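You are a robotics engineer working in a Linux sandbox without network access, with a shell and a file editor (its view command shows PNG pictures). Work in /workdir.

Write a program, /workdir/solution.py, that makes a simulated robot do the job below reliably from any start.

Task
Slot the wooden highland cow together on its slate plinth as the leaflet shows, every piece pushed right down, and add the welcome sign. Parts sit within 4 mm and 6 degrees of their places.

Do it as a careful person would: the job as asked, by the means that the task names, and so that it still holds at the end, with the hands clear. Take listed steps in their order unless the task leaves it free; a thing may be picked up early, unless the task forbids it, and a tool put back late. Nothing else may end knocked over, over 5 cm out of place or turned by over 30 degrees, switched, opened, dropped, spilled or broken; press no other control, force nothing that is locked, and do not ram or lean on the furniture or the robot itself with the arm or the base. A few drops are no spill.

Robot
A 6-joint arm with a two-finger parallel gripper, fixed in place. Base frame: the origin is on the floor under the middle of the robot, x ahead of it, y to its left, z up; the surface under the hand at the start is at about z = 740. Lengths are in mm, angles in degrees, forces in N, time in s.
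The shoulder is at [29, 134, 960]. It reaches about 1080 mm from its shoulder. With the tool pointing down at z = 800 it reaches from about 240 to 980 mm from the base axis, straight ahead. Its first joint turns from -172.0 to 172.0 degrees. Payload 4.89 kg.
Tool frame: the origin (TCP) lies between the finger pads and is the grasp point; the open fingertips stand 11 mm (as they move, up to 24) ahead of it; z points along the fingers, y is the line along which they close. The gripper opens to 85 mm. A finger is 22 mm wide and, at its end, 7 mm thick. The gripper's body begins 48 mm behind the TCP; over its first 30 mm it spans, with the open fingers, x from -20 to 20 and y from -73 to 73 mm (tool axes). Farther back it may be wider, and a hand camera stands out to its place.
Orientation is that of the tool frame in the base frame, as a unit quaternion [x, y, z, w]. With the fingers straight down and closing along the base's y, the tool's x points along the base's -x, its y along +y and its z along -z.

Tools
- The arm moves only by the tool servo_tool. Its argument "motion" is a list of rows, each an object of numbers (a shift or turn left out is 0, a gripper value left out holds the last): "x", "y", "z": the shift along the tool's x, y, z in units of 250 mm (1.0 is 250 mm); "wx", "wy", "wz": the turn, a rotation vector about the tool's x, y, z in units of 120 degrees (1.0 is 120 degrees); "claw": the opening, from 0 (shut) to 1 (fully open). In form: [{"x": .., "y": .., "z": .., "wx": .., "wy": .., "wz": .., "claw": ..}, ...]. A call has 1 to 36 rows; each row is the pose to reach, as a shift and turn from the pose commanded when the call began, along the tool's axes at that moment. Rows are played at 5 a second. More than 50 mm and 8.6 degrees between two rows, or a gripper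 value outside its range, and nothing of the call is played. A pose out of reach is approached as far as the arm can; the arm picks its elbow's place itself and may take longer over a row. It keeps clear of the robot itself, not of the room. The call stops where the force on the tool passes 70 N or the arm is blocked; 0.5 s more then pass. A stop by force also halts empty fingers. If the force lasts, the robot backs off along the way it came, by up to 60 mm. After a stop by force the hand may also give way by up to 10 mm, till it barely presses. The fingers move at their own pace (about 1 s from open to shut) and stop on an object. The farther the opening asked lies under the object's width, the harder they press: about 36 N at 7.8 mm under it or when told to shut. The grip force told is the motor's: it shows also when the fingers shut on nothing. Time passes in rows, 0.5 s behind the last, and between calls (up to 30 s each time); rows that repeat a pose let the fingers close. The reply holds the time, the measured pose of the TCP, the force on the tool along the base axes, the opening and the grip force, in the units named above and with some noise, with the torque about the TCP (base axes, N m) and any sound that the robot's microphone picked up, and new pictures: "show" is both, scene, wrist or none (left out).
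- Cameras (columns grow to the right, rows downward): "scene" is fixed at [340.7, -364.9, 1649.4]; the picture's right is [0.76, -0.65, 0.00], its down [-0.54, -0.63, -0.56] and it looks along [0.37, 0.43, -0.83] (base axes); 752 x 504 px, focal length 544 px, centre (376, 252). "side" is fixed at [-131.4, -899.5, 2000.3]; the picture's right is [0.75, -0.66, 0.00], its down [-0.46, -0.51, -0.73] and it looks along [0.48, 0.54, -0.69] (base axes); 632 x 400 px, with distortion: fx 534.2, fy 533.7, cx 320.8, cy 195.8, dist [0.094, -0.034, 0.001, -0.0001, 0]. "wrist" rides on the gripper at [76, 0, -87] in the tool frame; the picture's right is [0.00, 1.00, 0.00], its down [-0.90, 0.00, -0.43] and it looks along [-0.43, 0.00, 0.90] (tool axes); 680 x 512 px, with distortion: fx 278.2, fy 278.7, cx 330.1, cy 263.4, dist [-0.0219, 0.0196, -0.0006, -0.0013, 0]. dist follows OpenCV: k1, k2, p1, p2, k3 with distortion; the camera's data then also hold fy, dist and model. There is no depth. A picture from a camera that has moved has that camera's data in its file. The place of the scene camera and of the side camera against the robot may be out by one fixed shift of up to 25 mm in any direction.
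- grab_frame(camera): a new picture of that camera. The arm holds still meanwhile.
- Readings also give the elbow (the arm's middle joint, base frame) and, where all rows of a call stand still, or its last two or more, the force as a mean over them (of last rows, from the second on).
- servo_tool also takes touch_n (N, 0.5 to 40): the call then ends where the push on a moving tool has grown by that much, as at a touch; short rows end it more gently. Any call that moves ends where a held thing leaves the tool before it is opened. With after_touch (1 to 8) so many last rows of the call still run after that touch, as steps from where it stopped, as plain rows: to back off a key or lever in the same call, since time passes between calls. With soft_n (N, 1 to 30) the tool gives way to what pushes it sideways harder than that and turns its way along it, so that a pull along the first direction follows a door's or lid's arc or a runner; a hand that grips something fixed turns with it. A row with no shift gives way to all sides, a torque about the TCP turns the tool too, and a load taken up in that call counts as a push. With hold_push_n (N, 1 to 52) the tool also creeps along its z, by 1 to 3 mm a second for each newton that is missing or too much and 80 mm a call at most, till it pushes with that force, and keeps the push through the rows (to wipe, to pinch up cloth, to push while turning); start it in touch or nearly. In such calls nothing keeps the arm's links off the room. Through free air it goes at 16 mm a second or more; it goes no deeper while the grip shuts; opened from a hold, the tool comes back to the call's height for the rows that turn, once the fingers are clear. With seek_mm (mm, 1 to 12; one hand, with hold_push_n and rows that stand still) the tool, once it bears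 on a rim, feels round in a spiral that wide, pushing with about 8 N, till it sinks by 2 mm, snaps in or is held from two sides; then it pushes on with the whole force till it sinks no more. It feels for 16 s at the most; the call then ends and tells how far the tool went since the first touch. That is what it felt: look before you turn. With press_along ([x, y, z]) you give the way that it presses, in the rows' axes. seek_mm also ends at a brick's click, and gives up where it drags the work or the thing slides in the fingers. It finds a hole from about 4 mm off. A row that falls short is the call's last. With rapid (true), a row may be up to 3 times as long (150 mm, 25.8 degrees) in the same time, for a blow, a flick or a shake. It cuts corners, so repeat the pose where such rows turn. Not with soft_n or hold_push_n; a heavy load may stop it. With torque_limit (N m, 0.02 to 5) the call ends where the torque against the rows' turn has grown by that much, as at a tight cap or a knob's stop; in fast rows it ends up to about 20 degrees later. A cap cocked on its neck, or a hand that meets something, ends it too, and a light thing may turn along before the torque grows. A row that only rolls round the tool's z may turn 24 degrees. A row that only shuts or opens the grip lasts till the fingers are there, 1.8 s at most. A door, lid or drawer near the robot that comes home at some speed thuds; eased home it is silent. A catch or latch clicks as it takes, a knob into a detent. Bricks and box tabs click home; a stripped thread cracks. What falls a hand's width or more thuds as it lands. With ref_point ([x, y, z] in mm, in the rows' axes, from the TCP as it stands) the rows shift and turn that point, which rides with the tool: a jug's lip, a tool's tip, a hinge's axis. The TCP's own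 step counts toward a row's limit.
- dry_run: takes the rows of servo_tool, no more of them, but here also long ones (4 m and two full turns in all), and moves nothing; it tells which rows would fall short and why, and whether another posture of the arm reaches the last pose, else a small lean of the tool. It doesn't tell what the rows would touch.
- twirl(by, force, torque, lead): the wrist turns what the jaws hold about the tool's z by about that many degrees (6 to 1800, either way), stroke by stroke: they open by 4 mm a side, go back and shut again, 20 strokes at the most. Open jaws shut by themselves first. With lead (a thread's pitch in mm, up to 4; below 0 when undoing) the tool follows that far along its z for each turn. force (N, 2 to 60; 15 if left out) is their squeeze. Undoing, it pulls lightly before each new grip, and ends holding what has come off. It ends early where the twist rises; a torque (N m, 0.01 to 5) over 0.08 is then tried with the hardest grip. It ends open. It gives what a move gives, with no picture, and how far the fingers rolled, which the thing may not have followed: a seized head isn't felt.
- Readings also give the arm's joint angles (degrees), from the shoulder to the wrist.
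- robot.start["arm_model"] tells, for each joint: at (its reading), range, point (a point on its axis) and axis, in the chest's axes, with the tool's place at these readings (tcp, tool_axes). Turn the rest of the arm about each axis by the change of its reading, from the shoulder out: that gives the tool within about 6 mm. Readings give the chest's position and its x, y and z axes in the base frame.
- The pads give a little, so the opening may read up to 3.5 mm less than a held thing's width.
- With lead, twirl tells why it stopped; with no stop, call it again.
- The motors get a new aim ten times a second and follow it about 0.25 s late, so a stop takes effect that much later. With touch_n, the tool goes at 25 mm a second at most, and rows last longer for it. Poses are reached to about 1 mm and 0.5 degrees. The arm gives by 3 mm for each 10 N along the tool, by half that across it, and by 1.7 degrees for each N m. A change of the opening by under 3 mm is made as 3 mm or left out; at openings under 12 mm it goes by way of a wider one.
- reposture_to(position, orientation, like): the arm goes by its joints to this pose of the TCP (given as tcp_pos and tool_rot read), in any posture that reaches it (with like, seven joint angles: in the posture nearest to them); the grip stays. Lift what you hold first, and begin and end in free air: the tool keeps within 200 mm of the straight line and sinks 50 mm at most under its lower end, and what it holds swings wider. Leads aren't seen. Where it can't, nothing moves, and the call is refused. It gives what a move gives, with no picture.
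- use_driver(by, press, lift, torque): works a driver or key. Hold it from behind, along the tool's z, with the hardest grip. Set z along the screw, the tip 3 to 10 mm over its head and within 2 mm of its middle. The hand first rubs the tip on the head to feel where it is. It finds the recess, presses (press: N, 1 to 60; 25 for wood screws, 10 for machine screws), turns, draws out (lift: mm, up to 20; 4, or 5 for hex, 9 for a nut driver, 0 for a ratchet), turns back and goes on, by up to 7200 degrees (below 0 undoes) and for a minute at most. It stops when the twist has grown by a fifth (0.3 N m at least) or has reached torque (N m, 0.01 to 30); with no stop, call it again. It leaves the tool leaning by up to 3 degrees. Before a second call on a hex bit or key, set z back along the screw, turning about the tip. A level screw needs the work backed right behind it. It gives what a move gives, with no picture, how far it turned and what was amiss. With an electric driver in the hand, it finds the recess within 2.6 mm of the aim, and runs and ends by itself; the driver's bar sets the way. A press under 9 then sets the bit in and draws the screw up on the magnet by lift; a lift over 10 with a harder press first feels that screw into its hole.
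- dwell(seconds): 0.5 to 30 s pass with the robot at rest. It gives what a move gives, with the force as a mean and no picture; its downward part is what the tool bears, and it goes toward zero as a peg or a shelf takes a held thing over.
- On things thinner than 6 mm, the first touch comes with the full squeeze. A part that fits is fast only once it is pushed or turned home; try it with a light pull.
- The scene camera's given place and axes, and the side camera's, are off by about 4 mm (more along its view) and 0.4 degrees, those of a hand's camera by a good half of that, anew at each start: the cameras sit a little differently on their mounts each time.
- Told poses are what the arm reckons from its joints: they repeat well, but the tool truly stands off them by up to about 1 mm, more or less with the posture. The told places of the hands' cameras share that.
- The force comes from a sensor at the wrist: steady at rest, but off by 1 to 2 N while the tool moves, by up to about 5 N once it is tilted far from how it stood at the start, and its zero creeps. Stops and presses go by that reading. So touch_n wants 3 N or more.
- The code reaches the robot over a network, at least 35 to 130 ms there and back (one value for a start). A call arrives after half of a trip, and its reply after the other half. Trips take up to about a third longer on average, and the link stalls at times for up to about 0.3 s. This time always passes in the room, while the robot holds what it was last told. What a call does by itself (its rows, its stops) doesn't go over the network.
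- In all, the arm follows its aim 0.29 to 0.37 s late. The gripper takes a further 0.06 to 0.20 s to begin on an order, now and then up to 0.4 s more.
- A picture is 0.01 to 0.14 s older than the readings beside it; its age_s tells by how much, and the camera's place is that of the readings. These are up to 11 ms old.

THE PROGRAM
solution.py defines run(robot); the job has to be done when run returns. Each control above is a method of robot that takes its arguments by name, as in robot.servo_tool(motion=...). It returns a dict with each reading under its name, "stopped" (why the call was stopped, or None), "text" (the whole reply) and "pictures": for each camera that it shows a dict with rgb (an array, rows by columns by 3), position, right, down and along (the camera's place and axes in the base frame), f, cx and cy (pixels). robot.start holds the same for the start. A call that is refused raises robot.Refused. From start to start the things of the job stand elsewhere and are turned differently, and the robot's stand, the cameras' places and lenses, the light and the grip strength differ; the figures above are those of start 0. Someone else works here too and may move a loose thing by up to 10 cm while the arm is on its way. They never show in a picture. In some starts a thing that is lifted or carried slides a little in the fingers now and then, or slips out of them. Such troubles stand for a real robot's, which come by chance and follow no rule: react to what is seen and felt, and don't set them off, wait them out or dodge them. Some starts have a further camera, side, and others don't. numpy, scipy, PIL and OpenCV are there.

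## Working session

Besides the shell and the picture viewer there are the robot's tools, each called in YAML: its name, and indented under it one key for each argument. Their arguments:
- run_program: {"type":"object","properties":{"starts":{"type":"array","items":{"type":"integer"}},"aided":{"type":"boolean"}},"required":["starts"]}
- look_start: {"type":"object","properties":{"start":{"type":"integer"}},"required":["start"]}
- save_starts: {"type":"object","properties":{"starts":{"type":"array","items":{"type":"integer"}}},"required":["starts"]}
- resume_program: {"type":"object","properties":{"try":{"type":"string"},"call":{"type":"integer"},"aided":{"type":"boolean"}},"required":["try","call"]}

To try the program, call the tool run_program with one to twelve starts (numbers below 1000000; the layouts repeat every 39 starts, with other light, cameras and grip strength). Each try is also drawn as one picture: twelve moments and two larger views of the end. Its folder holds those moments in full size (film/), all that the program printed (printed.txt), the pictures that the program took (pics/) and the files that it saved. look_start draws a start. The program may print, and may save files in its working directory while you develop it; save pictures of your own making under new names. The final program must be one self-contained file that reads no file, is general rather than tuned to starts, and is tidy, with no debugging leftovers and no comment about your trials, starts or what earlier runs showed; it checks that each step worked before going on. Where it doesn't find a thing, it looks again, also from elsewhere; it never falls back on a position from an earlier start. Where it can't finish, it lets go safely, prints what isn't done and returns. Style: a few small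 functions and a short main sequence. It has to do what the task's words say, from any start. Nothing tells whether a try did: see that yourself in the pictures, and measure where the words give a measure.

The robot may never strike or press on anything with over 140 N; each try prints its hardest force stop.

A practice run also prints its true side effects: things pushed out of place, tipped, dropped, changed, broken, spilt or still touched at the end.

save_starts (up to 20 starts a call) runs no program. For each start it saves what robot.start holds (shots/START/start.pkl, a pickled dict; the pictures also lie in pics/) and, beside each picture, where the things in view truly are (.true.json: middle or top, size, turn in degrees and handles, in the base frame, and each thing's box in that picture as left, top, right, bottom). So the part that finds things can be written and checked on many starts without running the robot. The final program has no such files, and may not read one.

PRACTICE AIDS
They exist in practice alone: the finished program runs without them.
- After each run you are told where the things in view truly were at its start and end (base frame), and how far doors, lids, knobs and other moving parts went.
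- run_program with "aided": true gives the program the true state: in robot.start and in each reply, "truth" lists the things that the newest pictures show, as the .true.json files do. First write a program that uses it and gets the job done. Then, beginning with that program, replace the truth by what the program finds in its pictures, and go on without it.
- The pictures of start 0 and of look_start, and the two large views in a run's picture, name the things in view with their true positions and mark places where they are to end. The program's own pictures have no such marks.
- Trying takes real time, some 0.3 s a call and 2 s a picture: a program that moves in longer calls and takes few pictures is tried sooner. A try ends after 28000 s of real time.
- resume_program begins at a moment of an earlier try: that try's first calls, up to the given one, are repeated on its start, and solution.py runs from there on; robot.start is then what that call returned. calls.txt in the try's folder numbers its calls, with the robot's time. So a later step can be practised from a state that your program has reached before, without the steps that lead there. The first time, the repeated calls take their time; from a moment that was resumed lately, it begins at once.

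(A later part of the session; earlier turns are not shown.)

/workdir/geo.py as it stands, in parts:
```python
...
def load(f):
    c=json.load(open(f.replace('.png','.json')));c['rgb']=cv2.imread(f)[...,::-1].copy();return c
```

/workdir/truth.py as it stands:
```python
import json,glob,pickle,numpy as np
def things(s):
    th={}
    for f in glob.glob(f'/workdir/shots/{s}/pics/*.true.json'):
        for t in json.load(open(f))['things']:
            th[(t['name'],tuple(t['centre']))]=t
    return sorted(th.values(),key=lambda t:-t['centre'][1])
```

View /workdir/v/w.png

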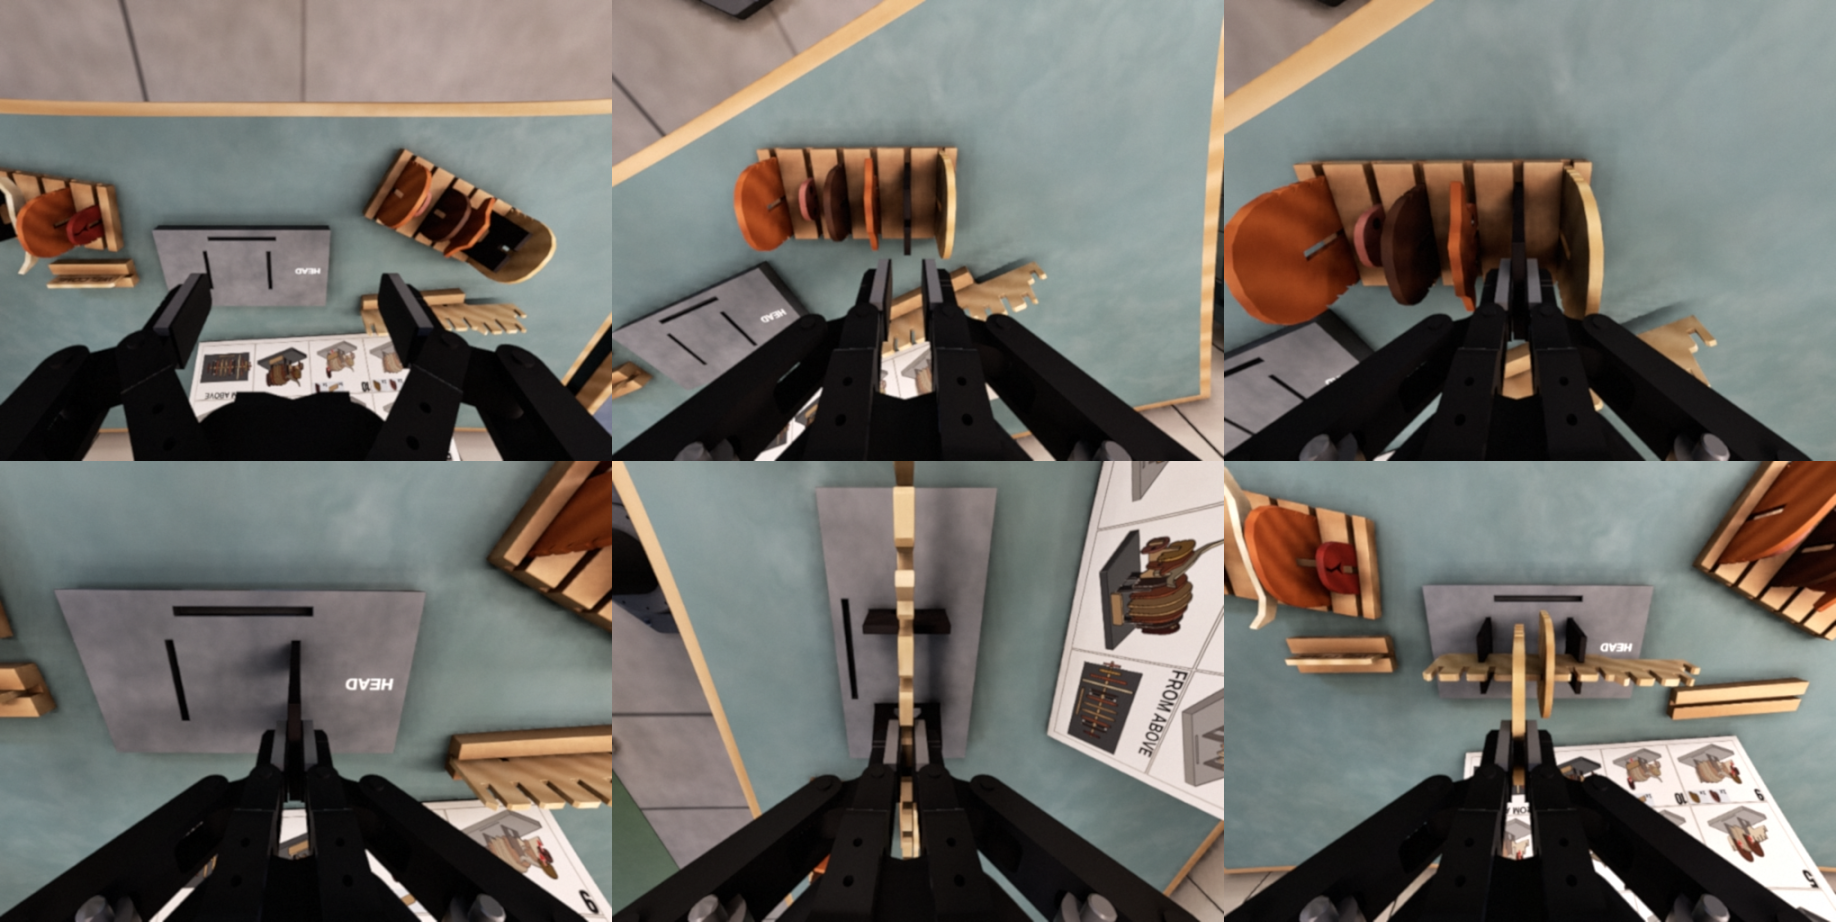

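```bash
cd /workdir && df -h . | tail -1 && ls runs/011_start7/pics | head -12 && python3 -c "
from truth import *
for t in things(38): print(t)
" | cut -c1-260 && grep -n "STOPPED" runs/011_start7/printed.txt | head -3; tail -25 runs/011_start7/printed.txt | cut -c1-250; grep -n "in cow fringe\|grip welcome\|press top 893" runs/011_start7/printed.txt | cut -c1-200; wc -l runs/011_start7/calls.txt
```

```text
/dev/vda        252G  1.7G   80G   3% /
000_scene.json
000_scene.png
000_side.json
000_side.png
000_wrist.json
000_wrist.png
002_scene.json
002_scene.png
002_wrist.json
002_wrist.png
004_wrist.json
004_wrist.png
{'name': 'large rib', 'centre': [926.0, 299.0, 794.0], 'size': [94.0, 6.0, 97.0], 'yaw': -35.0, 'tilt': 0, 'foot_top_z': [746.0, 843.0], 'box': [190, 386, 211, 472]}
{'name': 'pair of legs', 'centre': [907.0, 271.0, 790.0], 'size': [70.0, 6.0, 89.0], 'yaw': -35.0, 'tilt': 0, 'foot_top_z': [746.0, 835.0], 'box': [216, 380, 236, 460]}
{'name': 'cow face', 'centre': [887.0, 243.0, 780.0], 'size': [94.0, 6.0, 68.0], 'yaw': -35.0, 'tilt': 0, 'foot_top_z': [746.0, 814.0], 'box': [243, 386, 259, 444]}
{'name': 'cow backbone', 'centre': [1018.0, 238.0, 783.0], 'size': [251.0, 6.0, 75.0], 'yaw': -84.0, 'tilt': 0, 'foot_top_z': [746.0, 821.0], 'box': [120, 309, 249, 440]}
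{'name': 'small rib', 'centre': [868.0, 215.0, 783.0], 'size': [72.0, 6.0, 74.0], 'yaw': -35.0, 'tilt': 0, 'foot_top_z': [746.0, 820.0], 'box': [269, 383, 286, 446]}
{'name': 'cow muzzle', 'centre': [848.0, 187.0, 767.0], 'size': [42.0, 6.0, 43.0], 'yaw': -35.0, 'tilt': 0, 'foot_top_z': [746.0, 789.0], 'box': [296, 396, 308, 431]}
{'name': 'medium rib', 'centre': [829.0, 159.0, 789.0], 'size': [84.0, 6.0, 86.0], 'yaw': -35.0, 'tilt': 0, 'foot_top_z': [746.0, 832.0], 'box': [315, 364, 335, 437]}
{'name': 'cow tail', 'centre': [912.0, -222.0, 778.0], 'size': [48.0, 6.0, 64.0], 'yaw': -12.0, 'tilt': 0, 'foot_top_z': [746.0, 810.0], 'box': [416, 233, 437, 266]}
{'name': 'medium rib', 'centre': [905.0, -255.0, 789.0], 'size': [84.0, 6.0, 86.0], 'yaw': -12.0, 'tilt': 0, 'foot_top_z': [746.0, 832.0], 'box': [422, 214, 458, 263]}
{'name': 'pair of horns', 'centre': [898.0, -288.0, 783.0], 'size': [134.0, 6.0, 74.0], 'yaw': -12.0, 'tilt': 0, 'foot_top_z': [746.0, 820.0], 'box': [427, 203, 481, 250]}
{'name': 'pair of legs', 'centre': [891.0, -322.0, 790.0], 'size': [70.0, 6.0, 89.0], 'yaw': -12.0, 'tilt': 0, 'foot_top_z': [746.0, 835.0], 'box': [450, 196, 480, 247]}
{'name': 'welcome sign', 'centre': [1036.0, -354.0, 765.0], 'size': [100.0, 6.0, 38.0], 'yaw': -109.0, 'tilt': 0, 'foot_top_z': [746.0, 784.0], 'box': [390, 186, 432, 213]}
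{'name': 'small rib', 'centre': [885.0, -355.0, 783.0], 'size': [72.0, 6.0, 74.0], 'yaw': -12.0, 'tilt': 0, 'foot_top_z': [746.0, 820.0], 'box': [461, 200, 492, 240]}
{'name': 'cow fringe', 'centre': [878.0, -388.0, 769.0], 'size': [54.0, 6.0, 47.0], 'yaw': -12.0, 'tilt': 0, 'foot_top_z': [746.0, 793.0], 'box': [486, 206, 500, 231]}
{'name': 'large rib', 'centre': [871.0, -422.0, 794.0], 'size': [94.0, 6.0, 97.0], 'yaw': -12.0, 'tilt': 0, 'foot_top_z': [746.0, 843.0], 'box': [481, 177, 521, 229]}
55:STOPPED 425.4 [ 783.7 -102.1  855.5] 6.0 stopped in row 3: the force on the tool passed its limit at 70 N (the readings are from after the stop); the commanded pose is now the measured one
56:STOPPED 428.1 [ 779.9 -103.   849.4] 6.0 stopped in row 9: the force on the tool passed its limit at 76 N (the readings are from after the stop); the commanded pose is now the measured one
 press top 893 touch 889.8 pressed 886.4 [840.9, 16.8, 910.6] e [0.9 1.8 4.4] [ 0.34 -0.23 -0.11] F [-0.32, 4.59, 9.19] M [0.15, -0.05, 0.02] 0.0  []
grip welcome sign al 0.0 be 0.0 [850.7, -345.6, 791.9] e [-0.3  0.4 -0.3] [ 0.08 -0.08  0.13] F [-0.12, -0.06, 0.38] M [-0.02, 0.0, 0.02] 6.0  []
STOPPED 425.4 [ 783.7 -102.1  855.5] 6.0 stopped in row 3: the force on the tool passed its limit at 70 N (the readings are from after the stop); the commanded pose is now the measured one
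STOPPED 428.1 [ 779.9 -103.   849.4] 6.0 stopped in row 9: the force on the tool passed its limit at 76 N (the readings are from after the stop); the commanded pose is now the measured one
 held welcome sign expect [ 784. -100.  764.] [('welcome sign', [782.0, -104.0, 823.0], -90.0, 6, [803.0, 842.0])]
 in welcome sign left 56.3 [778.2, -103.4, 848.5] e [-5.8 -3.4  0. ] [ 0.16 -5.84  0.49] F [-2.7, 0.2, 1.3] M [-0.02, -0.09, 0.01] 6.0 stopped in row 3: the force on the tool  ['stops so far: 2, the hardest at 76 N']
   push [778.0, -103.2, 847.8] e [-6.  -3.2  3.3] [ 0.24 -6.4   0.49] F [-5.19, 0.02, 7.06] M [0.08, -0.3, 0.03] 6.0  ['stops so far: 2, the hardest at 76 N']
 in welcome sign left 56.5 [777.7, -101.5, 848.7] e [-6.3 -2.3  0. ] [ 0.16 -5.68  0.49] F [-1.9, 0.2, 0.9] M [-0.07, 0.03, 0.02] 6.0 stopped in row 6: the force on the tool  ['stops so far: 2, the hardest at 76 N']
   push [777.8, -101.1, 848.2] e [-6.2 -1.9  3.5] [ 0.16 -6.16  0.49] F [-5.87, 0.2, 6.94] M [-0.05, -0.22, 0.01] 6.0  ['stops so far: 2, the hardest at 76 N']
 in welcome sign left 57.0 [777.7, -102.4, 849.2] e [-6.3 -2.3 -0. ] [ 0.16 -5.68  0.49] F [-2.0, 0.1, 0.8] M [-0.05, 0.02, 0.02] 6.0 stopped in row 6: the force on the tool  ['stops so far: 2, the hardest at 76 N']
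   push [777.8, -102.2, 848.4] e [-6.2 -2.1  3.2] [ 0.16 -6.16  0.49] F [-5.38, 0.21, 6.79] M [0.0, -0.18, 0.03] 6.0  ['stops so far: 2, the hardest at 76 N']
 in welcome sign left 57.7 [778.7, -102.5, 849.9] e [-6.1 -2.4  0.1] [ 0.16 -5.68  0.49] F [-2.1, 0.4, 1.3] M [-0.09, 0.06, 0.02] 6.0 stopped in row 7: the force on the tool  ['stops so far: 2, the hardest at 76 N']
   push [779.0, -101.8, 848.7] e [-5.8 -1.7  2.9] [ 0.24 -6.24  0.49] F [-5.88, 0.0, 7.13] M [0.02, -0.21, 0.04] 6.0  ['stops so far: 2, the hardest at 76 N']
grip cow tail al 0.0 be 0 [754.4, -303.3, 814.7] e [-0.6 -2.3 -3.5] [ 0.13 -5.64  0.27] F [0.04, 1.23, 0.67] M [-0.02, -0.02, -0.01] 6.0  ['stops so far: 2, the hardest at 76 N']
 held cow tail expect [ 840. -194.  869.] [('cow tail', [826.0, -196.0, 909.0], 1.0, 0, [877.0, 941.0])]
 in cow tail left 19.9 [830.5, -196.4, 910.6] e [-9.5 -2.4  0. ] [ 0.11 -5.73  0.57] F [0.1, 0.2, 2.8] M [-0.01, -0.06, 0.0] 6.0 stopped in row 16: the force on the tool ['stops so far: 2, the hardest at 76 N']
   push [830.4, -196.8, 909.0] e [-9.6 -2.8  2.4] [ 0.23 -5.84  0.57] F [-0.74, -0.05, 7.75] M [0.02, -0.05, 0.02] 6.0  ['stops so far: 2, the hardest at 76 N']
 in cow tail left 19.5 [829.9, -196.8, 910.2] e [-9.5 -2.8 -0.3] [ 0.23 -5.73  0.57] F [-0.8, 0.8, 2.7] M [-0.06, -0.05, 0.01] 6.0 stopped in row 7: the force on the tool  ['stops so far: 2, the hardest at 76 N']
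   push [829.7, -196.7, 909.0] e [-9.7 -2.7  2.5] [ 0.23 -5.84  0.57] F [-1.07, 0.18, 7.2] M [-0.01, -0.03, 0.04] 6.0  ['stops so far: 2, the hardest at 76 N']
 in cow tail left 19.4 [830.4, -196.4, 910.1] e [-9.8 -2.4  0.1] [ 0.23 -5.62  0.57] F [-0.8, 0.3, 1.9] M [-0.03, 0.02, 0.01] 6.0 stopped in row 7: the force on the tool  ['stops so far: 2, the hardest at 76 N']
   push [830.5, -196.6, 909.2] e [-9.7 -2.6  3.2] [ 0.23 -5.84  0.69] F [-1.26, 0.03, 7.25] M [0.08, -0.02, 0.05] 6.0  ['stops so far: 2, the hardest at 76 N']
 in cow tail left 19.9 [829.9, -196.0, 910.6] e [-10.2  -2.6   0.2] [ 0.23 -5.62  0.57] F [-1.1, 0.7, 2.4] M [-0.09, -0.01, 0.0] 6.0 stopped in row 7: the force on the tool  ['stops so far: 2, the hardest at 76 N']
   push [830.6, -195.8, 909.5] e [-9.5 -2.4  3.1] [ 0.23 -5.73  0.57] F [-1.9, -0.37, 7.59] M [0.03, 0.01, 0.02] 6.0  ['stops so far: 2, the hardest at 76 N']
 press top 870 touch 866.2 pressed 861.9 [832.5, -196.7, 886.1] e [-7.5 -2.7  2.9] [ 0.11 -5.84  0.57] F [-1.41, -1.12, 8.57] M [-0.03, -0.08, 0.03] 0.0  ['stops so far: 2, the hardest at 76 N']
[('large rib', [840.0, -98.0, 837.0], 1.0, 0, [789.0, 886.0]), ('pair of legs', [840.0, -62.0, 790.0], 0.0, 0, [746.0, 835.0]), ('cow face', [839.0, -6.0, 854.0], 1.0, 0, [820.0, 888.0]), ('small rib', [839.0, -50.0, 835.0], 1.0, 0, [798.0, 872.0]), 
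52: in cow fringe left -0.8 [840.2, 15.0, 900.4] e [ 0.2  0.  -0.8] [ 0.11  0.   -0.11] F [-0.1, -0.6, 0.7] M [0.06, -0.01, 0.03] 6.0  []
53: press top 893 touch 889.8 pressed 886.4 [840.9, 16.8, 910.6] e [0.9 1.8 4.4] [ 0.34 -0.23 -0.11] F [-0.32, 4.59, 9.19] M [0.15, -0.05, 0.02] 0.0  []
54:grip welcome sign al 0.0 be 0.0 [850.7, -345.6, 791.9] e [-0.3  0.4 -0.3] [ 0.08 -0.08  0.13] F [-0.12, -0.06, 0.38] M [-0.02, 0.0, 0.02] 6.0  []
294 runs/011_start7/calls.txt
```

```bash
cd /workdir && cat > arm.py <<'E'
import numpy as np, cv2, pickle
from scipy.spatial.transform import Rotation as Rot
def RZ(a): return Rot.from_euler('z',a,degrees=True)
def RX(a): return Rot.from_euler('x',a,degrees=True)
def RY(a): return Rot.from_euler('y',a,degrees=True)
FLIP=Rot.from_quat([0,1,0,0]);TIP=24.2
KNOWN=('clock','tcp_pos','tool_rot','contact_force','mean force','moment','opening','grasp_force','joint angles','elbow','chest position','chest axes',"joints allow a turn about the tool's z of",'pictures','stops so far')
def reach(p,R):
    z=R.apply([0,0,1]);W=np.array(p)-242*z-[60,0,960]
    az=np.arctan2(W[1],W[0])-np.arcsin(134/np.hypot(W[0],W[1]))
    n=np.array([-np.sin(az),np.cos(az),0]);u=np.cross(z,n);u/=np.linalg.norm(u)
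    return np.linalg.norm(W-100*u-134*n)
def within(p,R):
    p=np.array(p,float)
    while reach(p,R)>806: p[:2]-=3*(p[:2]-[60,0])/np.linalg.norm(p[:2]-[60,0])
    return p
class Arm:
    def __init__(s,robot):
        s.r=robot;s.last=robot.start;s.n=0
        s.p=np.array(s.last['tcp_pos']);s.R=Rot.from_matrix(np.array(robot.start['arm_model']['tool_axes']).T) if 'arm_model' in robot.start else Rot.from_quat(s.last['tool_rot'])
    def go(s,p=None,R=None,claw=None,step=45,hold=0,sync=False,turn=8,**kw):
        p=s.p if p is None else np.array(p,float);R=s.R if R is None else R
        d=s.R.inv().apply(p-s.p);w=(s.R.inv()*R).as_rotvec(degrees=True)
        n=min(36-hold,int(max(1,np.ceil(np.linalg.norm(d)/step),np.ceil(np.linalg.norm(w)/turn))))
        rows=[]
        for k in list(range(1,n+1))+[n]*hold:
            row=dict(zip(['x','y','z','wx','wy','wz'],map(float,np.r_[d*k/n/250,w*k/n/120])))
            if claw is not None: row['claw']=claw/85
            rows.append(row)
        r=s.last=s.r.servo_tool(motion=rows,**kw);s.n+=1
        m=np.array(r['tcp_pos']);why=r['stopped'] or ''
        odd=[l for l in r['text'].split('\n') if l.split(':')[0] not in KNOWN and 'as was asked' not in l and not l.startswith('truth')]
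        if odd: print('NOTE call',s.n,r['clock'],m,r['opening'],odd)
        if 'measured one' in why or 'out of reach' in r['text']: s.p,s.R=m,Rot.from_quat(r['tool_rot'])
        elif why and d@d>0:
            f=np.clip((m-s.p)@(p-s.p)/(d@d),0,1);s.p=s.p+f*(p-s.p);s.R=s.R*Rot.from_rotvec(w*f,degrees=True)
        else: s.p,s.R=(m if sync else p),R
        return r
    def P(s,tag):
        r=s.last
        e=(Rot.from_quat(r['tool_rot'])*s.R.inv()).as_rotvec(degrees=True)
        print(tag,'#%d'%s.n,r['tcp_pos'],'e',np.round(r['tcp_pos']-s.p,1),np.round(e,1),'F',r.get('mean force',r['contact_force']),r['opening'],'touch' if r['stopped'] else '')
E
cat > aided.py <<'E'
K={'large rib':(97,53,42,65),'medium rib':(86,49,42,65),'small rib':(74,44,42,65),'cow tail':(64,36,42,65),'pair of horns':(56,22,55,75),
   'cow face':(68,30,50,75),'cow fringe':(47,15,61,75),'cow muzzle':(43,22,32,47)}
class Lost(Exception): pass
def run(robot):
    a=Arm(robot);out=open('data.pkl','wb');known={}
    def snap(tag,p=None,R=None,**kw):
        r=a.go(p,R,hold=1,show='wrist',**kw);c=dict(r['pictures']['wrist']);c['rgb']=cv2.imencode('.png',c['rgb'])[1]
        pickle.dump(dict(tag=tag,cam=c,truth=r['truth'],tcp=r['tcp_pos'],rot=r['tool_rot'],R=a.R.as_quat(),opening=r['opening'],call=a.n),out);out.flush()
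        note(r['truth']);return r['truth']
    def note(T):
        for t in T:
            n=t['name']
            if 'holder' in n: n+=' %d'%t['size'][0]
            elif t['size'][1]==6: continue
            if n in known and np.hypot(*(np.array(known[n]['centre'])-t['centre'])[:2])>2.5: print('MOVED call',a.n,n,known[n]['centre'],known[n]['yaw'],'->',t['centre'],t['yaw'])
            known[n]=t
    def brief(T,f=lambda t:True): return [(t['name'],t['centre'],t['yaw'],t['tilt'],t['foot_top_z']) for t in T if f(t)]
    def plinth():
        t=[v for k,v in known.items() if 'plinth' in k][0];return np.array(t['centre'][:2]+[0.]),RZ(t['yaw']+90)
    seen=[robot.start['truth']]
    def find(n,side):
        for T_ in [a.last.get('truth',[])]+seen[::-1]:
            c=[t for t in T_ if t['name']==n and (t['centre'][1]-py)*side>120 and t['foot_top_z'][0]<750]
            if c: return c[0]
    def grasp(t,n,h,depth,u,flip):
        Rp=RZ(t['yaw']);foot=np.array(t['centre'][:2]+[746.]);hand=np.array([u,0,h-depth]);best=None
        if n=='cow backbone': foot=foot+Rp.apply([30.5,0,0])
        long=n in('cow backbone','welcome sign')
        for al in np.arange(-20,21,1.) if n!='welcome sign' else [0]:
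            for be in (np.arange(0,36,1.) if long else [0]):
                c=al*al+3*be*be
                if best and c>=best[0]: continue
                piv=np.array([0,-15,-6.]);Rb=Rp*RX(be);fb=foot+Rp.apply(piv)-Rb.apply(piv)
                Rh=RY(al)*RZ(180*flip)*FLIP;ph=hand-Rh.apply([0,0,TIP])
                R=Rb*Rh;g=fb+Rb.apply(ph)
                if reach(g+Rb.apply([0,0,25]),R)<806: best=(c,al,be,R,g,Rh,ph,Rb)
        return best[1:]
    def inhand(T,n,Rh,ph):
        Rp=Rot.from_quat(a.last['tool_rot'])*Rh.inv();o=a.last['tcp_pos']-Rp.apply(ph)
        c=[t for t in T if t['name']==n]
        if not c: return None
        t=min(c,key=lambda t:np.linalg.norm(t['centre']-o))
        return np.round(Rp.inv().apply(t['centre']-o)-[-30.5*(n=='cow backbone'),0,t['size'][2]/2],1),t['tilt'],t['foot_top_z'][1]-t['foot_top_z'][0]-t['size'][2]
    def pick(n,side,h,depth,u=0,flip=0):
        al,be,R,g,Rh,ph,Rb=grasp(find(n,side),n,h,depth,u,flip)
        a.go(within([a.p[0],a.p[1],max(a.p[2],950)],a.R))
        off=RZ(find(n,side)['yaw']).apply([0,-70*(1 if n in('cow backbone','welcome sign') else np.sign(g[1]-py)),0])
        seen.append(snap('look '+n,within([g[0]+off[0],g[1]+off[1],950],R),R,claw=16))
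        for k in range(3):
            t=find(n,side);al,be,R,g,Rh,ph,Rb=grasp(t,n,h,depth,u,flip);up=Rb.apply([0,0,1])
            op=16+2*h*np.sin(np.radians(be))
            a.go(within([g[0],g[1],max(a.p[2],900)],R),R,claw=op)
            seen.append(snap('hover '+n,g+up*(depth+15),step=30))
            if np.linalg.norm(np.array(find(n,side)['centre'])-t['centre'])<2: break
            print('MOVED at hover',n);a.go(within(a.p+[0,0,60],R))
        a.go(g,R,step=5,hold=1,touch_n=6)
        if a.last['stopped']: a.P('blocked')
        for o in np.arange(op-6,10,-6): a.go(claw=o)
        a.go(claw=0,hold=5)
        T=snap('gripped '+n);h0=inhand(T,n,Rh,ph)
        a.go(g+up*25,R,step=6)
        T=snap('lifted '+n,within([g[0],g[1],860+ph[2]],R),R)
        print(f'grip {n} al {al} be {be} #{a.n} opening',a.last['opening'],h0,inhand(T,n,Rh,ph))
        if a.last['opening']<3: raise Lost(n)
        return Rh,ph
    def carry(rel,Rrel,Rh,ph,n,top):
        for k in range(2):
            c,Rc=plinth();Rp=Rc*Rrel;R=Rp*Rh;foot=c+Rc.apply(rel);p=foot+Rp.apply(ph)
            zt=max(p[2]+15,top+ph[2])
            if k==0: a.go(within([a.p[0],a.p[1],max(a.p[2],zt)],a.R));T=snap('over '+n,[p[0],p[1],zt],R);h0=inhand(T,n,Rh,ph)
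        a.go([p[0],p[1],zt],R)
        a.go(p+[0,0,12]);T=snap('mouth '+n,p,step=6,sync=True)
        print(' held',n,'#%d'%a.n,a.last['opening'],h0,inhand(T,n,Rh,ph))
        if a.last['opening']<3: raise Lost(n)
        return p
    def insert(p,dz,n):
        for k in range(4):
            a.go(p-[0,0,dz],step=3,touch_n=8)
            left=a.last['tcp_pos'][2]-(p[2]-dz)
            if left<2.5: break
            a.P(f' in {n} left {left:.1f}')
            a.go(a.p-[0,0,4],step=2,hold=2);a.P('   push')
            if a.last['tcp_pos'][2]-a.p[2]>2: 
                a.go(a.p+[0,0,4+12],step=4);p=p+a.R.apply([(1.5,-3,1.5,0)[k],(0,0,1,-2)[k],0]);a.go([p[0],p[1],a.p[2]])
        else: raise Lost('stuck '+n)
        a.go(claw=12.5,hold=3)
    def press(rel,top,yaw=0,deep=6):
        c,Rc=plinth();c=c+Rc.apply(rel+[0])
        a.go([a.p[0],a.p[1],max(a.p[2]+10,top+TIP+8)],step=10);a.go([c[0],c[1],a.p[2]],Rc*RZ(yaw)*FLIP,claw=0,hold=2)
        a.go([c[0],c[1],top+TIP-deep],step=3,hold=2,touch_n=10)
        print(f' press top {top} tips {a.last["tcp_pos"][2]-TIP:.1f}',a.last['contact_force'])
        a.go([c[0],c[1],top+TIP+15],step=15)
    def sign():
        n='welcome sign';Rh,ph=pick(n,-1,38,12,38,flip=1);B=20
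        c,Rc=plinth();Rp=Rc*RZ(-90)*RX(B);R=Rp*Rh
        a.go(within([a.p[0],a.p[1],max(a.p[2],990)],a.R))
        snap('over '+n,c+Rc.apply([-110,0,900])+Rp.apply(ph)*[1,1,0]+[0,0,90],R)
        c,Rc=plinth();Rp=Rc*RZ(-90)*RX(B);R=Rp*Rh
        def at(x,z): return c+Rc.apply([x,0,z])+Rp.apply(ph)+Rp.apply([0,3,0])
        a.go(at(-110,790),R);T=snap('mouth '+n,at(-57.2,764),step=8,sync=True);print(' held sign',inhand(T,n,Rh,ph))
        if a.last['opening']<3: raise Lost(n)
        a.go(at(-57.2,754),step=1.5,touch_n=4);a.P(' sign touch low edge %.1f'%(a.last['tcp_pos'][2]-at(0,0)[2]))
        a.go(at(-58.8,755.8),step=2,hold=2,show='both');a.P(' sign wedge low edge %.1f'%(a.last['tcp_pos'][2]-at(0,0)[2]))
        def pose(lean,x,z,w):
            Rt=Rc*RY(-lean)*RZ(90)*FLIP
            return c+Rc.apply(np.array([x,-38,z])+RY(-lean).apply([w/2,0,TIP])),Rt
        x0=-58.2-26*np.sin(np.radians(B));z0=756.8+26*np.cos(np.radians(B))
        a.go(*pose(B+6,x0,z0,14),claw=14,hold=2);a.P(' opened')
        a.go(*pose(35,x0,z0,14),turn=5);a.go(*pose(52,x0,z0,14),turn=5,hold=1,show='both');a.P(' leaned');print(brief(a.last['truth'],lambda t:t['name']==n))
        a.go(*pose(52,-58.3,779,14),step=1.5,hold=3,show='both');a.P(' upright');print(brief(a.last['truth'],lambda t:t['name']==n))
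        p,R=pose(52,-75,795,14);a.go(p,R,step=8);a.go(*pose(55,-75,795,0),claw=0,hold=2)
        a.go(*pose(55,-52,795,0));a.go(*pose(55,-52,784,0),step=2,touch_n=8,show='both');a.P(' sign pressed top %.1f'%(a.last['tcp_pos'][2]-pose(55,0,0,0)[0][2]-5.7))
        a.go(*pose(55,-80,805,0),step=15);a.go(a.p+[-30,0,110],Rc*RY(-20)*RZ(45)*FLIP)
    try:
        note(robot.start['truth'])
        a.go([a.p[0],a.p[1],1000])
        for y in (300,0,-300): seen.append(snap('survey',[850,y,1000],FLIP))
        c,Rc=plinth();py=c[1]
        for yaw in (90,0,-90): seen.append(snap('calib',c+[0,0,910],RZ(yaw)*FLIP))
        for side,y in((1,38),(-1,-58)):
            Rh,ph=pick('pair of legs',side,89,20)
            p=carry([0,y,764],RZ(0),Rh,ph,'pair of legs',860);insert(p,18,'legs');a.go(a.p+[0,0,40],step=15)
        Rh,ph=pick('cow backbone',1,65,18)
        p=carry([0,-10,839],RZ(-90),Rh,ph,'cow backbone',865);insert(p,39,'bb');press([0,-10],865,-90)
        for n,side,u in(('large rib',1,12),('large rib',-1,-12),('medium rib',1,36),('medium rib',-1,-36),('small rib',1,60),('small rib',-1,-60),('pair of horns',-1,83),('cow face',1,104),('cow muzzle',1,146),('cow fringe',-1,125),('welcome sign',-1,0),('cow tail',-1,-84)):
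            if n=='welcome sign': sign();continue
            H,sl,fl,mo=K[n];d=16;off=17*(n=='cow muzzle')
            Rh,ph=pick(n,side,H,d,off)
            p=carry([0,u-10,800+mo+4],RZ(0),Rh,ph,n,900 if u<90 and side>0 or abs(u)<70 else 920)
            seat=800+fl-sl;tips=seat+H-d
            short=max(0,(800+mo+1.5 if not off else 842)-tips)
            insert(p,800+mo+4-seat-short,n)
            press([0,u-10+(5 if off else 0)],seat+H,deep=6 if abs(u)<50 else 1)
            c,Rc=plinth();snap('after '+n,c+Rc.apply([20,u-10,960]))
    except Lost as e:
        print('LOST',e,brief(robot.grab_frame(camera='scene')['truth'],lambda t:t['name'] in str(e)))
    a.go(within([a.p[0],a.p[1],1000],a.R));c,Rc=plinth();snap('end',c+[-20,0,970],FLIP,claw=85)
E
cat arm.py aided.py > solution.py
```

```text
(no output)
```

run_program:
  starts: [7,38]
  aided: true

```text
start 7: the program ran to its end; ended at 286 s after 165 calls; force stops 0; side effects: none; picture: runs/012_start7/film.png
truly, at the start (base frame, mm): large rib middle [781.0, 267.0, 794.0], turned -25.0 degrees; pair of legs middle [767.0, 236.0, 790.0], turned -25.0 degrees; cow face middle [753.0, 205.0, 780.0], turned -25.0 degrees; small rib middle [739.0, 174.0, 783.0], turned -25.0 degrees; cow muzzle middle [725.0, 143.0, 767.0], turned -25.0 degrees; medium rib middle [711.0, 112.0, 789.0], turned -25.0 degrees; cow tail middle [755.0, -301.0, 778.0], turned -9.0 degrees; medium rib middle [750.0, -335.0, 789.0], turned -9.0 degrees; pair of horns middle [744.0, -368.0, 783.0], turned -9.0 degrees; pair of legs middle [739.0, -402.0, 790.0], turned -9.0 degrees; small rib middle [734.0, -435.0, 783.0], turned -9.0 degrees; cow fringe middle [728.0, -469.0, 769.0], turned -9.0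 degrees; large rib middle [723.0, -503.0, 794.0], turned -9.0 degrees; cow backbone middle [913.0, 215.0, 783.0], turned -85.0 degrees; welcome sign middle [851.0, -346.0, 765.0], turned -89.0 degrees; slotted holder middle [739.0, -402.0, 749.0], turned -99.0 degrees
truly, at the end (base frame, mm): large rib middle [840.0, -98.0, 837.0], turned 0.0 degrees; pair of legs middle [840.0, -62.0, 790.0], turned 0.0 degrees; cow face middle [753.0, 205.0, 780.0], turned -25.0 degrees; small rib middle [739.0, 174.0, 783.0], turned -25.0 degrees; cow muzzle middle [725.0, 143.0, 767.0], turned -25.0 degrees; medium rib middle [839.0, -74.0, 836.0], turned 0.0 degrees; cow tail middle [755.0, -301.0, 778.0], turned -9.0 degrees; medium rib middle [666.0, -219.0, 743.0], turned 121.0 degrees; pair of horns middle [744.0, -368.0, 783.0], turned -9.0 degrees; pair of legs middle [840.0, -158.0, 790.0], turned 0.0 degrees; small rib middle [733.0, -435.0, 783.0], turned -9.0 degrees; cow fringe middle [728.0, -469.0, 769.0], turned -9.0 degrees; large rib middle [839.0, -122.0, 837.0], turned 0.0 degrees; cow backbone middle [840.0, -79.0, 837.0], turned -90.0 degrees; welcome sign middle [851.0, -346.0, 765.0], turned -89.0 degrees; slate plinth middle [840.0, -100.0, 750.0], turned -90.0 degrees
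 (array([ 0.5,  0.1, -0.4]), 0, 0.0)
 press top 865 tips 864.6 [-0.7, -0.4, 1.1]
grip large rib al 0.0 be 0 #70 opening 6.0 (array([ 0.2, -0.1,  1.3]), 0, 0.0) (array([ 0.1, -0. ,  0.5]), 0, 0.0)
 held large rib #75 6.0 (array([-0.3,  0. ,  0.1]), 0, 0.0) (array([ 0.4, -0.6,  0.7]), 0, 0.0)
 press top 886 tips 885.4 [-0.3, -0.3, 1.6]
grip large rib al 0.0 be 0 #91 opening 6.0 (array([-3.2, -0.2,  1.1]), 0, 0.0) (array([-3.7, -0.3,  0.8]), 0, 0.0)
 held large rib #96 6.0 (array([-3.5,  0.2,  0.9]), 0, 0.0) (array([ -1.1,  24.7, -80. ]), 0, 0.0)
 in large rib left 52.2 #97 [841.2, -122.2, 946.4] e [ 0.7  0.1 -0. ] [-0.1 -0.6  0.2] F [-0.2, -0.1, 1.6] 6.0 touch
   push #98 [841.0, -122.0, 946.2] e [0.5 0.3 3.8] [-0.1 -0.8  0.2] F [0.01, -0.22, 8.05] 6.0 
 in large rib left 52.4 #101 [838.3, -122.2, 946.6] e [-0.2 -0.2  0. ] [-0.1 -0.6  0.2] F [-0.6, -0.2, 1.3] 6.0 touch
   push #102 [838.4, -122.4, 946.4] e [-0.1 -0.4  3.8] [-0.1 -0.7  0.2] F [-1.08, 0.05, 7.72] 6.0 
 press top 886 tips 885.3 [-0.2, 0.0, 1.5]
grip medium rib al 0.0 be 0 #120 opening 6.0 (array([-3. , -0.2,  2.4]), 0, 0.0) (array([-3.6,  0. ,  2.7]), 0, 0.0)
 held medium rib #125 6.0 (array([-3.4, -0.2,  2. ]), 0, 0.0) (array([-3.4, -0.4,  2.9]), 0, 0.0)
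 press top 879 tips 878.5 [-0.4, 0.0, 1.6]
grip medium rib al 0.0 be 0 #141 opening 6.0 (array([-6.2,  0.5,  0.7]), 0, 0.0) (array([-6.4, -0.1,  1.3]), 0, 0.0)
 held medium rib #146 6.0 (array([-6.2,  0. ,  1.2]), 0, 0.0) (array([-6.7,  0.2,  0.6]), 0, 0.0)
 in medium rib left 44.5 #147 [841.5, -146.5, 935.2] e [ 1.1 -0.6 -0. ] [-0.2 -1.   0.3] F [-0.9, -0.2, 1.2] 6.0 touch
   push #148 [841.9, -146.1, 935.0] e [ 1.5 -0.2  3.8] [-0.5 -1.1  0.3] F [-1.49, -0.29, 7.46] 6.0 
 in medium rib left 44.5 #151 [840.1, -146.0, 935.2] e [1.6 0.  0. ] [-0.3 -1.1  0.3] F [-0.7, -0.1, 1.6] 6.0 touch
   push #152 [840.3, -146.2, 935.1] e [ 1.8 -0.2  3.9] [-0.3 -1.1  0.5] F [-0.72, 0.05, 7.65] 6.0 
 in medium rib left 44.7 #155 [842.8, -145.7, 935.4] e [1.3 0.3 0. ] [-0.3 -1.1  0.5] F [0.0, -0.1, 1.6] 6.0 touch
   push #156 [843.0, -145.9, 935.2] e [1.5 0.1 3.8] [-0.5 -1.1  0.5] F [-0.2, -0.07, 7.82] 6.0 
 in medium rib left 44.6 #159 [841.3, -144.7, 935.3] e [1.3 0.3 0. ] [-0.3 -1.   0.3] F [-0.1, 0.0, 1.2] 6.0 touch
   push #160 [841.6, -144.9, 935.1] e [1.6 0.1 3.8] [-0.3 -1.1  0.3] F [-0.27, 0.1, 7.41] 6.0 
LOST stuck medium rib [('medium rib', [840.0, -76.0, 836.0], 0.0, 0, [793.0, 879.0]), ('medium rib', [835.0, -148.0, 896.0], 0.0, 0, [853.0, 939.0])]

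start 38: the program ran to its end; ended at 167 s after 99 calls; force stops 0; side effects: cow rib on the floor; picture: runs/012_start38/film.png
truly, at the start (base frame, mm): large rib middle [926.0, 299.0, 794.0], turned -35.0 degrees; pair of legs middle [907.0, 271.0, 790.0], turned -35.0 degrees; cow face middle [887.0, 243.0, 780.0], turned -35.0 degrees; small rib middle [868.0, 215.0, 783.0], turned -35.0 degrees; cow muzzle middle [848.0, 187.0, 767.0], turned -35.0 degrees; medium rib middle [829.0, 159.0, 789.0], turned -35.0 degrees; cow tail middle [912.0, -222.0, 778.0], turned -12.0 degrees; medium rib middle [905.0, -255.0, 789.0], turned -12.0 degrees; pair of horns middle [898.0, -288.0, 783.0], turned -12.0 degrees; pair of legs middle [891.0, -322.0, 790.0], turned -12.0 degrees; small rib middle [885.0, -355.0, 783.0], turned -12.0 degrees; cow fringe middle [878.0, -388.0, 769.0], turned -12.0 degrees; large rib middle [871.0, -422.0, 794.0], turned -12.0 degrees; cow backbone middle [1018.0, 238.0, 783.0], turned -84.0 degrees; welcome sign middle [1036.0, -354.0, 765.0], turned -109.0 degrees
truly, at the end (base frame, mm): large rib middle [556.0, -27.0, 600.0], turned 4.0 degrees; pair of legs middle [940.0, -12.0, 790.0], turned 0.0 degrees; cow face middle [887.0, 243.0, 780.0], turned -35.0 degrees; small rib middle [868.0, 215.0, 783.0], turned -35.0 degrees; cow muzzle middle [848.0, 187.0, 767.0], turned -35.0 degrees; medium rib middle [829.0, 159.0, 789.0], turned -35.0 degrees; cow tail middle [912.0, -222.0, 778.0], turned -12.0 degrees; medium rib middle [905.0, -255.0, 789.0], turned -12.0 degrees; pair of horns middle [898.0, -288.0, 783.0], turned -12.0 degrees; pair of legs middle [940.0, -108.0, 790.0], turned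 0.0 degrees; small rib middle [885.0, -355.0, 783.0], turned -12.0 degrees; cow fringe middle [878.0, -388.0, 769.0], turned -12.0 degrees; large rib middle [871.0, -422.0, 794.0], turned -12.0 degrees; cow backbone middle [940.0, -29.0, 837.0], turned -90.0 degrees; welcome sign middle [1036.0, -354.0, 765.0], turned -109.0 degrees; slate plinth middle [940.0, -50.0, 750.0], turned -90.0 degrees
grip pair of legs al 0.0 be 0 #16 opening 6.0 (array([-0.6, -0.2, -0.9]), 0, 0.0) (array([ 0.1, -0.6, -0.2]), 0, 0.0)
 held pair of legs #21 6.0 (array([ 0.1,  0.5, -0.1]), 0, 0.0) (array([-0. ,  0.6, -0.9]), 0, 0.0)
grip pair of legs al 0.0 be 0 #33 opening 6.0 (array([ 0.1,  0. , -0.7]), 0, 0.0) (array([-0.1,  0.4, -0.5]), 0, 0.0)
 held pair of legs #38 6.0 (array([ 0.4,  0.4, -1.1]), 0, 0.0) (array([ 1.1,  0.7, -0.6]), 0, 0.0)
grip cow backbone al 0.0 be 13.0 #55 opening 6.0 (array([-0.6, -0.5,  0.3]), 13, -1.0) (array([-1.2, -0.2,  0. ]), 13, -1.0)
 held cow backbone #60 6.0 (array([-1.1, -0.4,  0.6]), 0, 0.0) (array([-1.2, -0.5,  0.6]), 0, 0.0)
 press top 865 tips 864.8 [-0.3, 0.4, 1.2]
grip large rib al -6.0 be 0 #75 opening 6.0 (array([-0.5, -0.5,  1.7]), 0, 0.0) (array([-0.6,  0.2,  1.5]), 0, 0.0)
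 held large rib #80 6.0 (array([-0.4,  0.2, -3.5]), 0, 0.0) (array([ 0.1,  0.2, -3.2]), 0, 0.0)
 in large rib left 3.0 #81 [937.7, -48.1, 897.1] e [ 0.2 -0.1  3. ] [-0.2 -0.3 -0.1] F [-0.5, 0.6, 5.3] 6.0 
   push #82 [937.8, -48.2, 896.9] e [ 0.3 -0.2  6.8] [-0.2 -0.4 -0.1] F [-1.28, 0.67, 11.91] 6.0 
 in large rib left 3.2 #85 [936.7, -48.1, 897.1] e [ 0.7 -0.1  3.2] [-0.2 -0.3 -0.1] F [-0.4, 0.0, 5.6] 6.0 
   push #86 [936.8, -48.3, 896.9] e [ 0.8 -0.3  7. ] [-0.2 -0.4 -0.1] F [-1.05, -0.03, 12.1] 6.0 
 in large rib left 3.0 #89 [938.7, -48.2, 897.2] e [-0.3 -0.2  3. ] [-0.2 -0.1 -0. ] F [-2.5, 0.4, 6.8] 6.0 
   push #90 [938.6, -48.2, 897.0] e [-0.4 -0.2  6.8] [-0.2 -0.3 -0. ] F [-3.14, 0.2, 12.79] 6.0 
 in large rib left 3.1 #93 [938.2, -47.1, 897.2] e [ 0.7 -0.1  3.1] [-0.2 -0.3 -0.1] F [-0.6, 0.2, 5.9] 6.0 
   push #94 [938.2, -47.3, 897.0] e [ 0.7 -0.3  6.9] [-0.2 -0.4 -0.1] F [-1.43, 0.42, 12.57] 6.0 
LOST stuck large rib [('large rib', [940.0, -48.0, 846.0], 0.0, 0, [798.0, 895.0]), ('large rib', [871.0, -422.0, 794.0], -12.0, 0, [746.0, 843.0])]
```

```bash
cd /workdir && head -8 runs/012_start7/printed.txt | cut -c1-200; python3 - <<'E'
import pickle,numpy as np
from scipy.spatial.transform import Rotation as Rot
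f=open('runs/012_start7/data.pkl','rb')
while True:
    try:d=pickle.load(f)
    except EOFError:break
    e=(Rot.from_quat(d['rot'])*Rot.from_quat(d['R']).inv()).as_rotvec(degrees=True)
    print(d['call'],d['tag'],d['tcp'],np.round(e,2))
E
```

```text
grip pair of legs al 0.0 be 0 #16 opening 6.0 (array([ 0.1, -0.4, -0.5]), 0, 0.0) (array([ 0.3, -0.2, -0. ]), 0, 0.0)
 held pair of legs #21 6.0 (array([ 0.1, -0.2, -0.6]), 0, 0.0) (array([-0.2, -0.1,  0.4]), 0, 0.0)
grip pair of legs al 0.0 be 0 #33 opening 6.0 (array([0.2, 0.2, 0.1]), 0, 0.0) (array([ 0.4, -0.2, -0.6]), 0, 0.0)
 held pair of legs #38 6.0 (array([-0. ,  0.3, -0.3]), 0, 0.0) (array([-0.1, -0. , -0.7]), 0, 0.0)
grip cow backbone al 0.0 be 0.0 #50 opening 6.0 (array([0.4, 0.1, 0.7]), 0, 0.0) (array([-0.3,  0.1,  0.5]), 0, 0.0)
 held cow backbone #55 6.0 (array([-0.2,  0.4, -0.5]), 0, 0.0) (array([ 0.5,  0.1, -0.4]), 0, 0.0)
 press top 865 tips 864.6 [-0.7, -0.4, 1.1]
grip large rib al 0.0 be 0 #70 opening 6.0 (array([ 0.2, -0.1,  1.3]), 0, 0.0) (array([ 0.1, -0. ,  0.5]), 0, 0.0)
2 survey [849.6, 300.8, 999.9] [-0.11  0.    0.  ]
3 survey [850.2, 0.1, 1000.0] [0. 0. 0.]
4 survey [849.4, -300.2, 1000.0] [0. 0. 0.]
5 calib [839.8, -99.8, 910.6] [-0.   -0.    0.16]
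6 calib [839.8, -100.0, 910.7] [-0.11  0.    0.11]
7 calib [840.2, -100.0, 909.7] [-0.    0.16  0.16]
9 look pair of legs [737.1, 173.1, 950.1] [-0.34  0.07  0.04]
11 hover pair of legs [766.1, 236.2, 874.3] [ 0.11 -0.02  0.04]
14 gripped pair of legs [767.0, 236.3, 839.2] [ 0.09 -0.14  0.04]
16 lifted pair of legs [766.7, 236.2, 953.7] [ 0.09 -0.14  0.04]
18 over pair of legs [839.9, -61.9, 953.3] [0.11 0.   0.  ]
21 mouth pair of legs [840.2, -62.0, 857.3] [0.11 0.   0.  ]
26 look pair of legs [749.7, -332.5, 949.8] [-0.02 -0.23  0.17]
28 hover pair of legs [738.9, -402.2, 874.7] [-0.13 -0.22  0.17]
31 gripped pair of legs [738.8, -402.4, 839.6] [0.24 0.1  0.17]
33 lifted pair of legs [738.8, -402.0, 953.3] [0.25 0.21 0.17]
35 over pair of legs [840.0, -157.3, 953.0] [ 0.    0.   -0.11]
38 mouth pair of legs [840.1, -158.0, 857.4] [ 0.    0.   -0.11]
43 look cow backbone [845.3, 178.8, 949.8] [ 0.08 -0.08 -0.06]
45 hover cow backbone [915.5, 185.1, 850.0] [ 0.08 -0.08  0.11]
48 gripped cow backbone [915.5, 185.0, 817.0] [ 0.08 -0.08  0.11]
50 lifted cow backbone [915.6, 184.3, 931.2] [ 0.08 -0.08  0.11]
52 over cow backbone [839.7, -108.7, 936.2] [0.   0.   0.16]
55 mouth cow backbone [840.0, -110.1, 910.0] [0.16 0.   0.16]
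63 look large rib [751.6, 203.9, 949.4] [-0.05 -0.22  0.18]
65 hover large rib [781.8, 267.2, 881.3] [-0.16 -0.2   0.04]
68 gripped large rib [781.6, 267.2, 850.4] [-0.05 -0.22  0.04]
70 lifted large rib [781.7, 267.1, 965.2] [-0.05 -0.22  0.04]
72 over large rib [840.0, -97.9, 1004.6] [-0.11 -0.34  0.11]
75 mouth large rib [840.3, -97.3, 974.0] [-0.11 -0.34  0.11]
82 after large rib [860.5, -98.1, 959.8] [-0.11 -0.46  0.11]
84 look large rib [735.3, -434.6, 949.3] [ 0.08 -0.47  0.28]
86 hover large rib [725.5, -503.4, 882.1] [ 0.08 -0.47  0.4 ]
89 gripped large rib [725.7, -503.4, 850.6] [ 0.08 -0.47  0.4 ]
91 lifted large rib [724.3, -503.3, 964.9] [ 0.08 -0.47  0.4 ]
93 over large rib [840.9, -122.1, 1004.8] [-0.11 -0.57  0.23]
96 mouth large rib [840.8, -122.4, 973.8] [-0.11 -0.57  0.23]
111 after large rib [860.7, -121.3, 959.8] [-0.23 -0.8   0.23]
113 look medium rib [681.7, 48.5, 947.2] [-0.09 -0.92  0.04]
115 hover medium rib [711.9, 111.4, 868.3] [-0.06 -0.81  0.04]
118 gripped medium rib [713.1, 111.0, 837.8] [-0.06 -0.81  0.04]
120 lifted medium rib [710.6, 111.5, 951.5] [-0.06 -0.81  0.04]
122 over medium rib [839.6, -74.5, 994.2] [-0.34 -0.92  0.  ]
125 mouth medium rib [840.6, -74.3, 962.3] [-0.34 -0.92 -0.11]
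132 after medium rib [860.8, -73.5, 959.7] [-0.34 -0.92  0.46]
134 look medium rib [763.1, -266.5, 949.4] [-0.42 -1.    0.4 ]
136 hover medium rib [754.5, -335.6, 870.7] [-0.31 -1.01  0.4 ]
139 gripped medium rib [755.2, -336.2, 839.6] [-0.31 -1.01  0.4 ]
141 lifted medium rib [752.5, -335.7, 954.0] [-0.2  -1.02  0.4 ]
143 over medium rib [840.2, -145.7, 994.1] [-0.34 -1.15  0.34]
146 mouth medium rib [840.7, -145.9, 962.7] [-0.34 -1.15  0.34]
164 end [819.9, -100.1, 968.7] [-0.34 -1.15  0.34]
```

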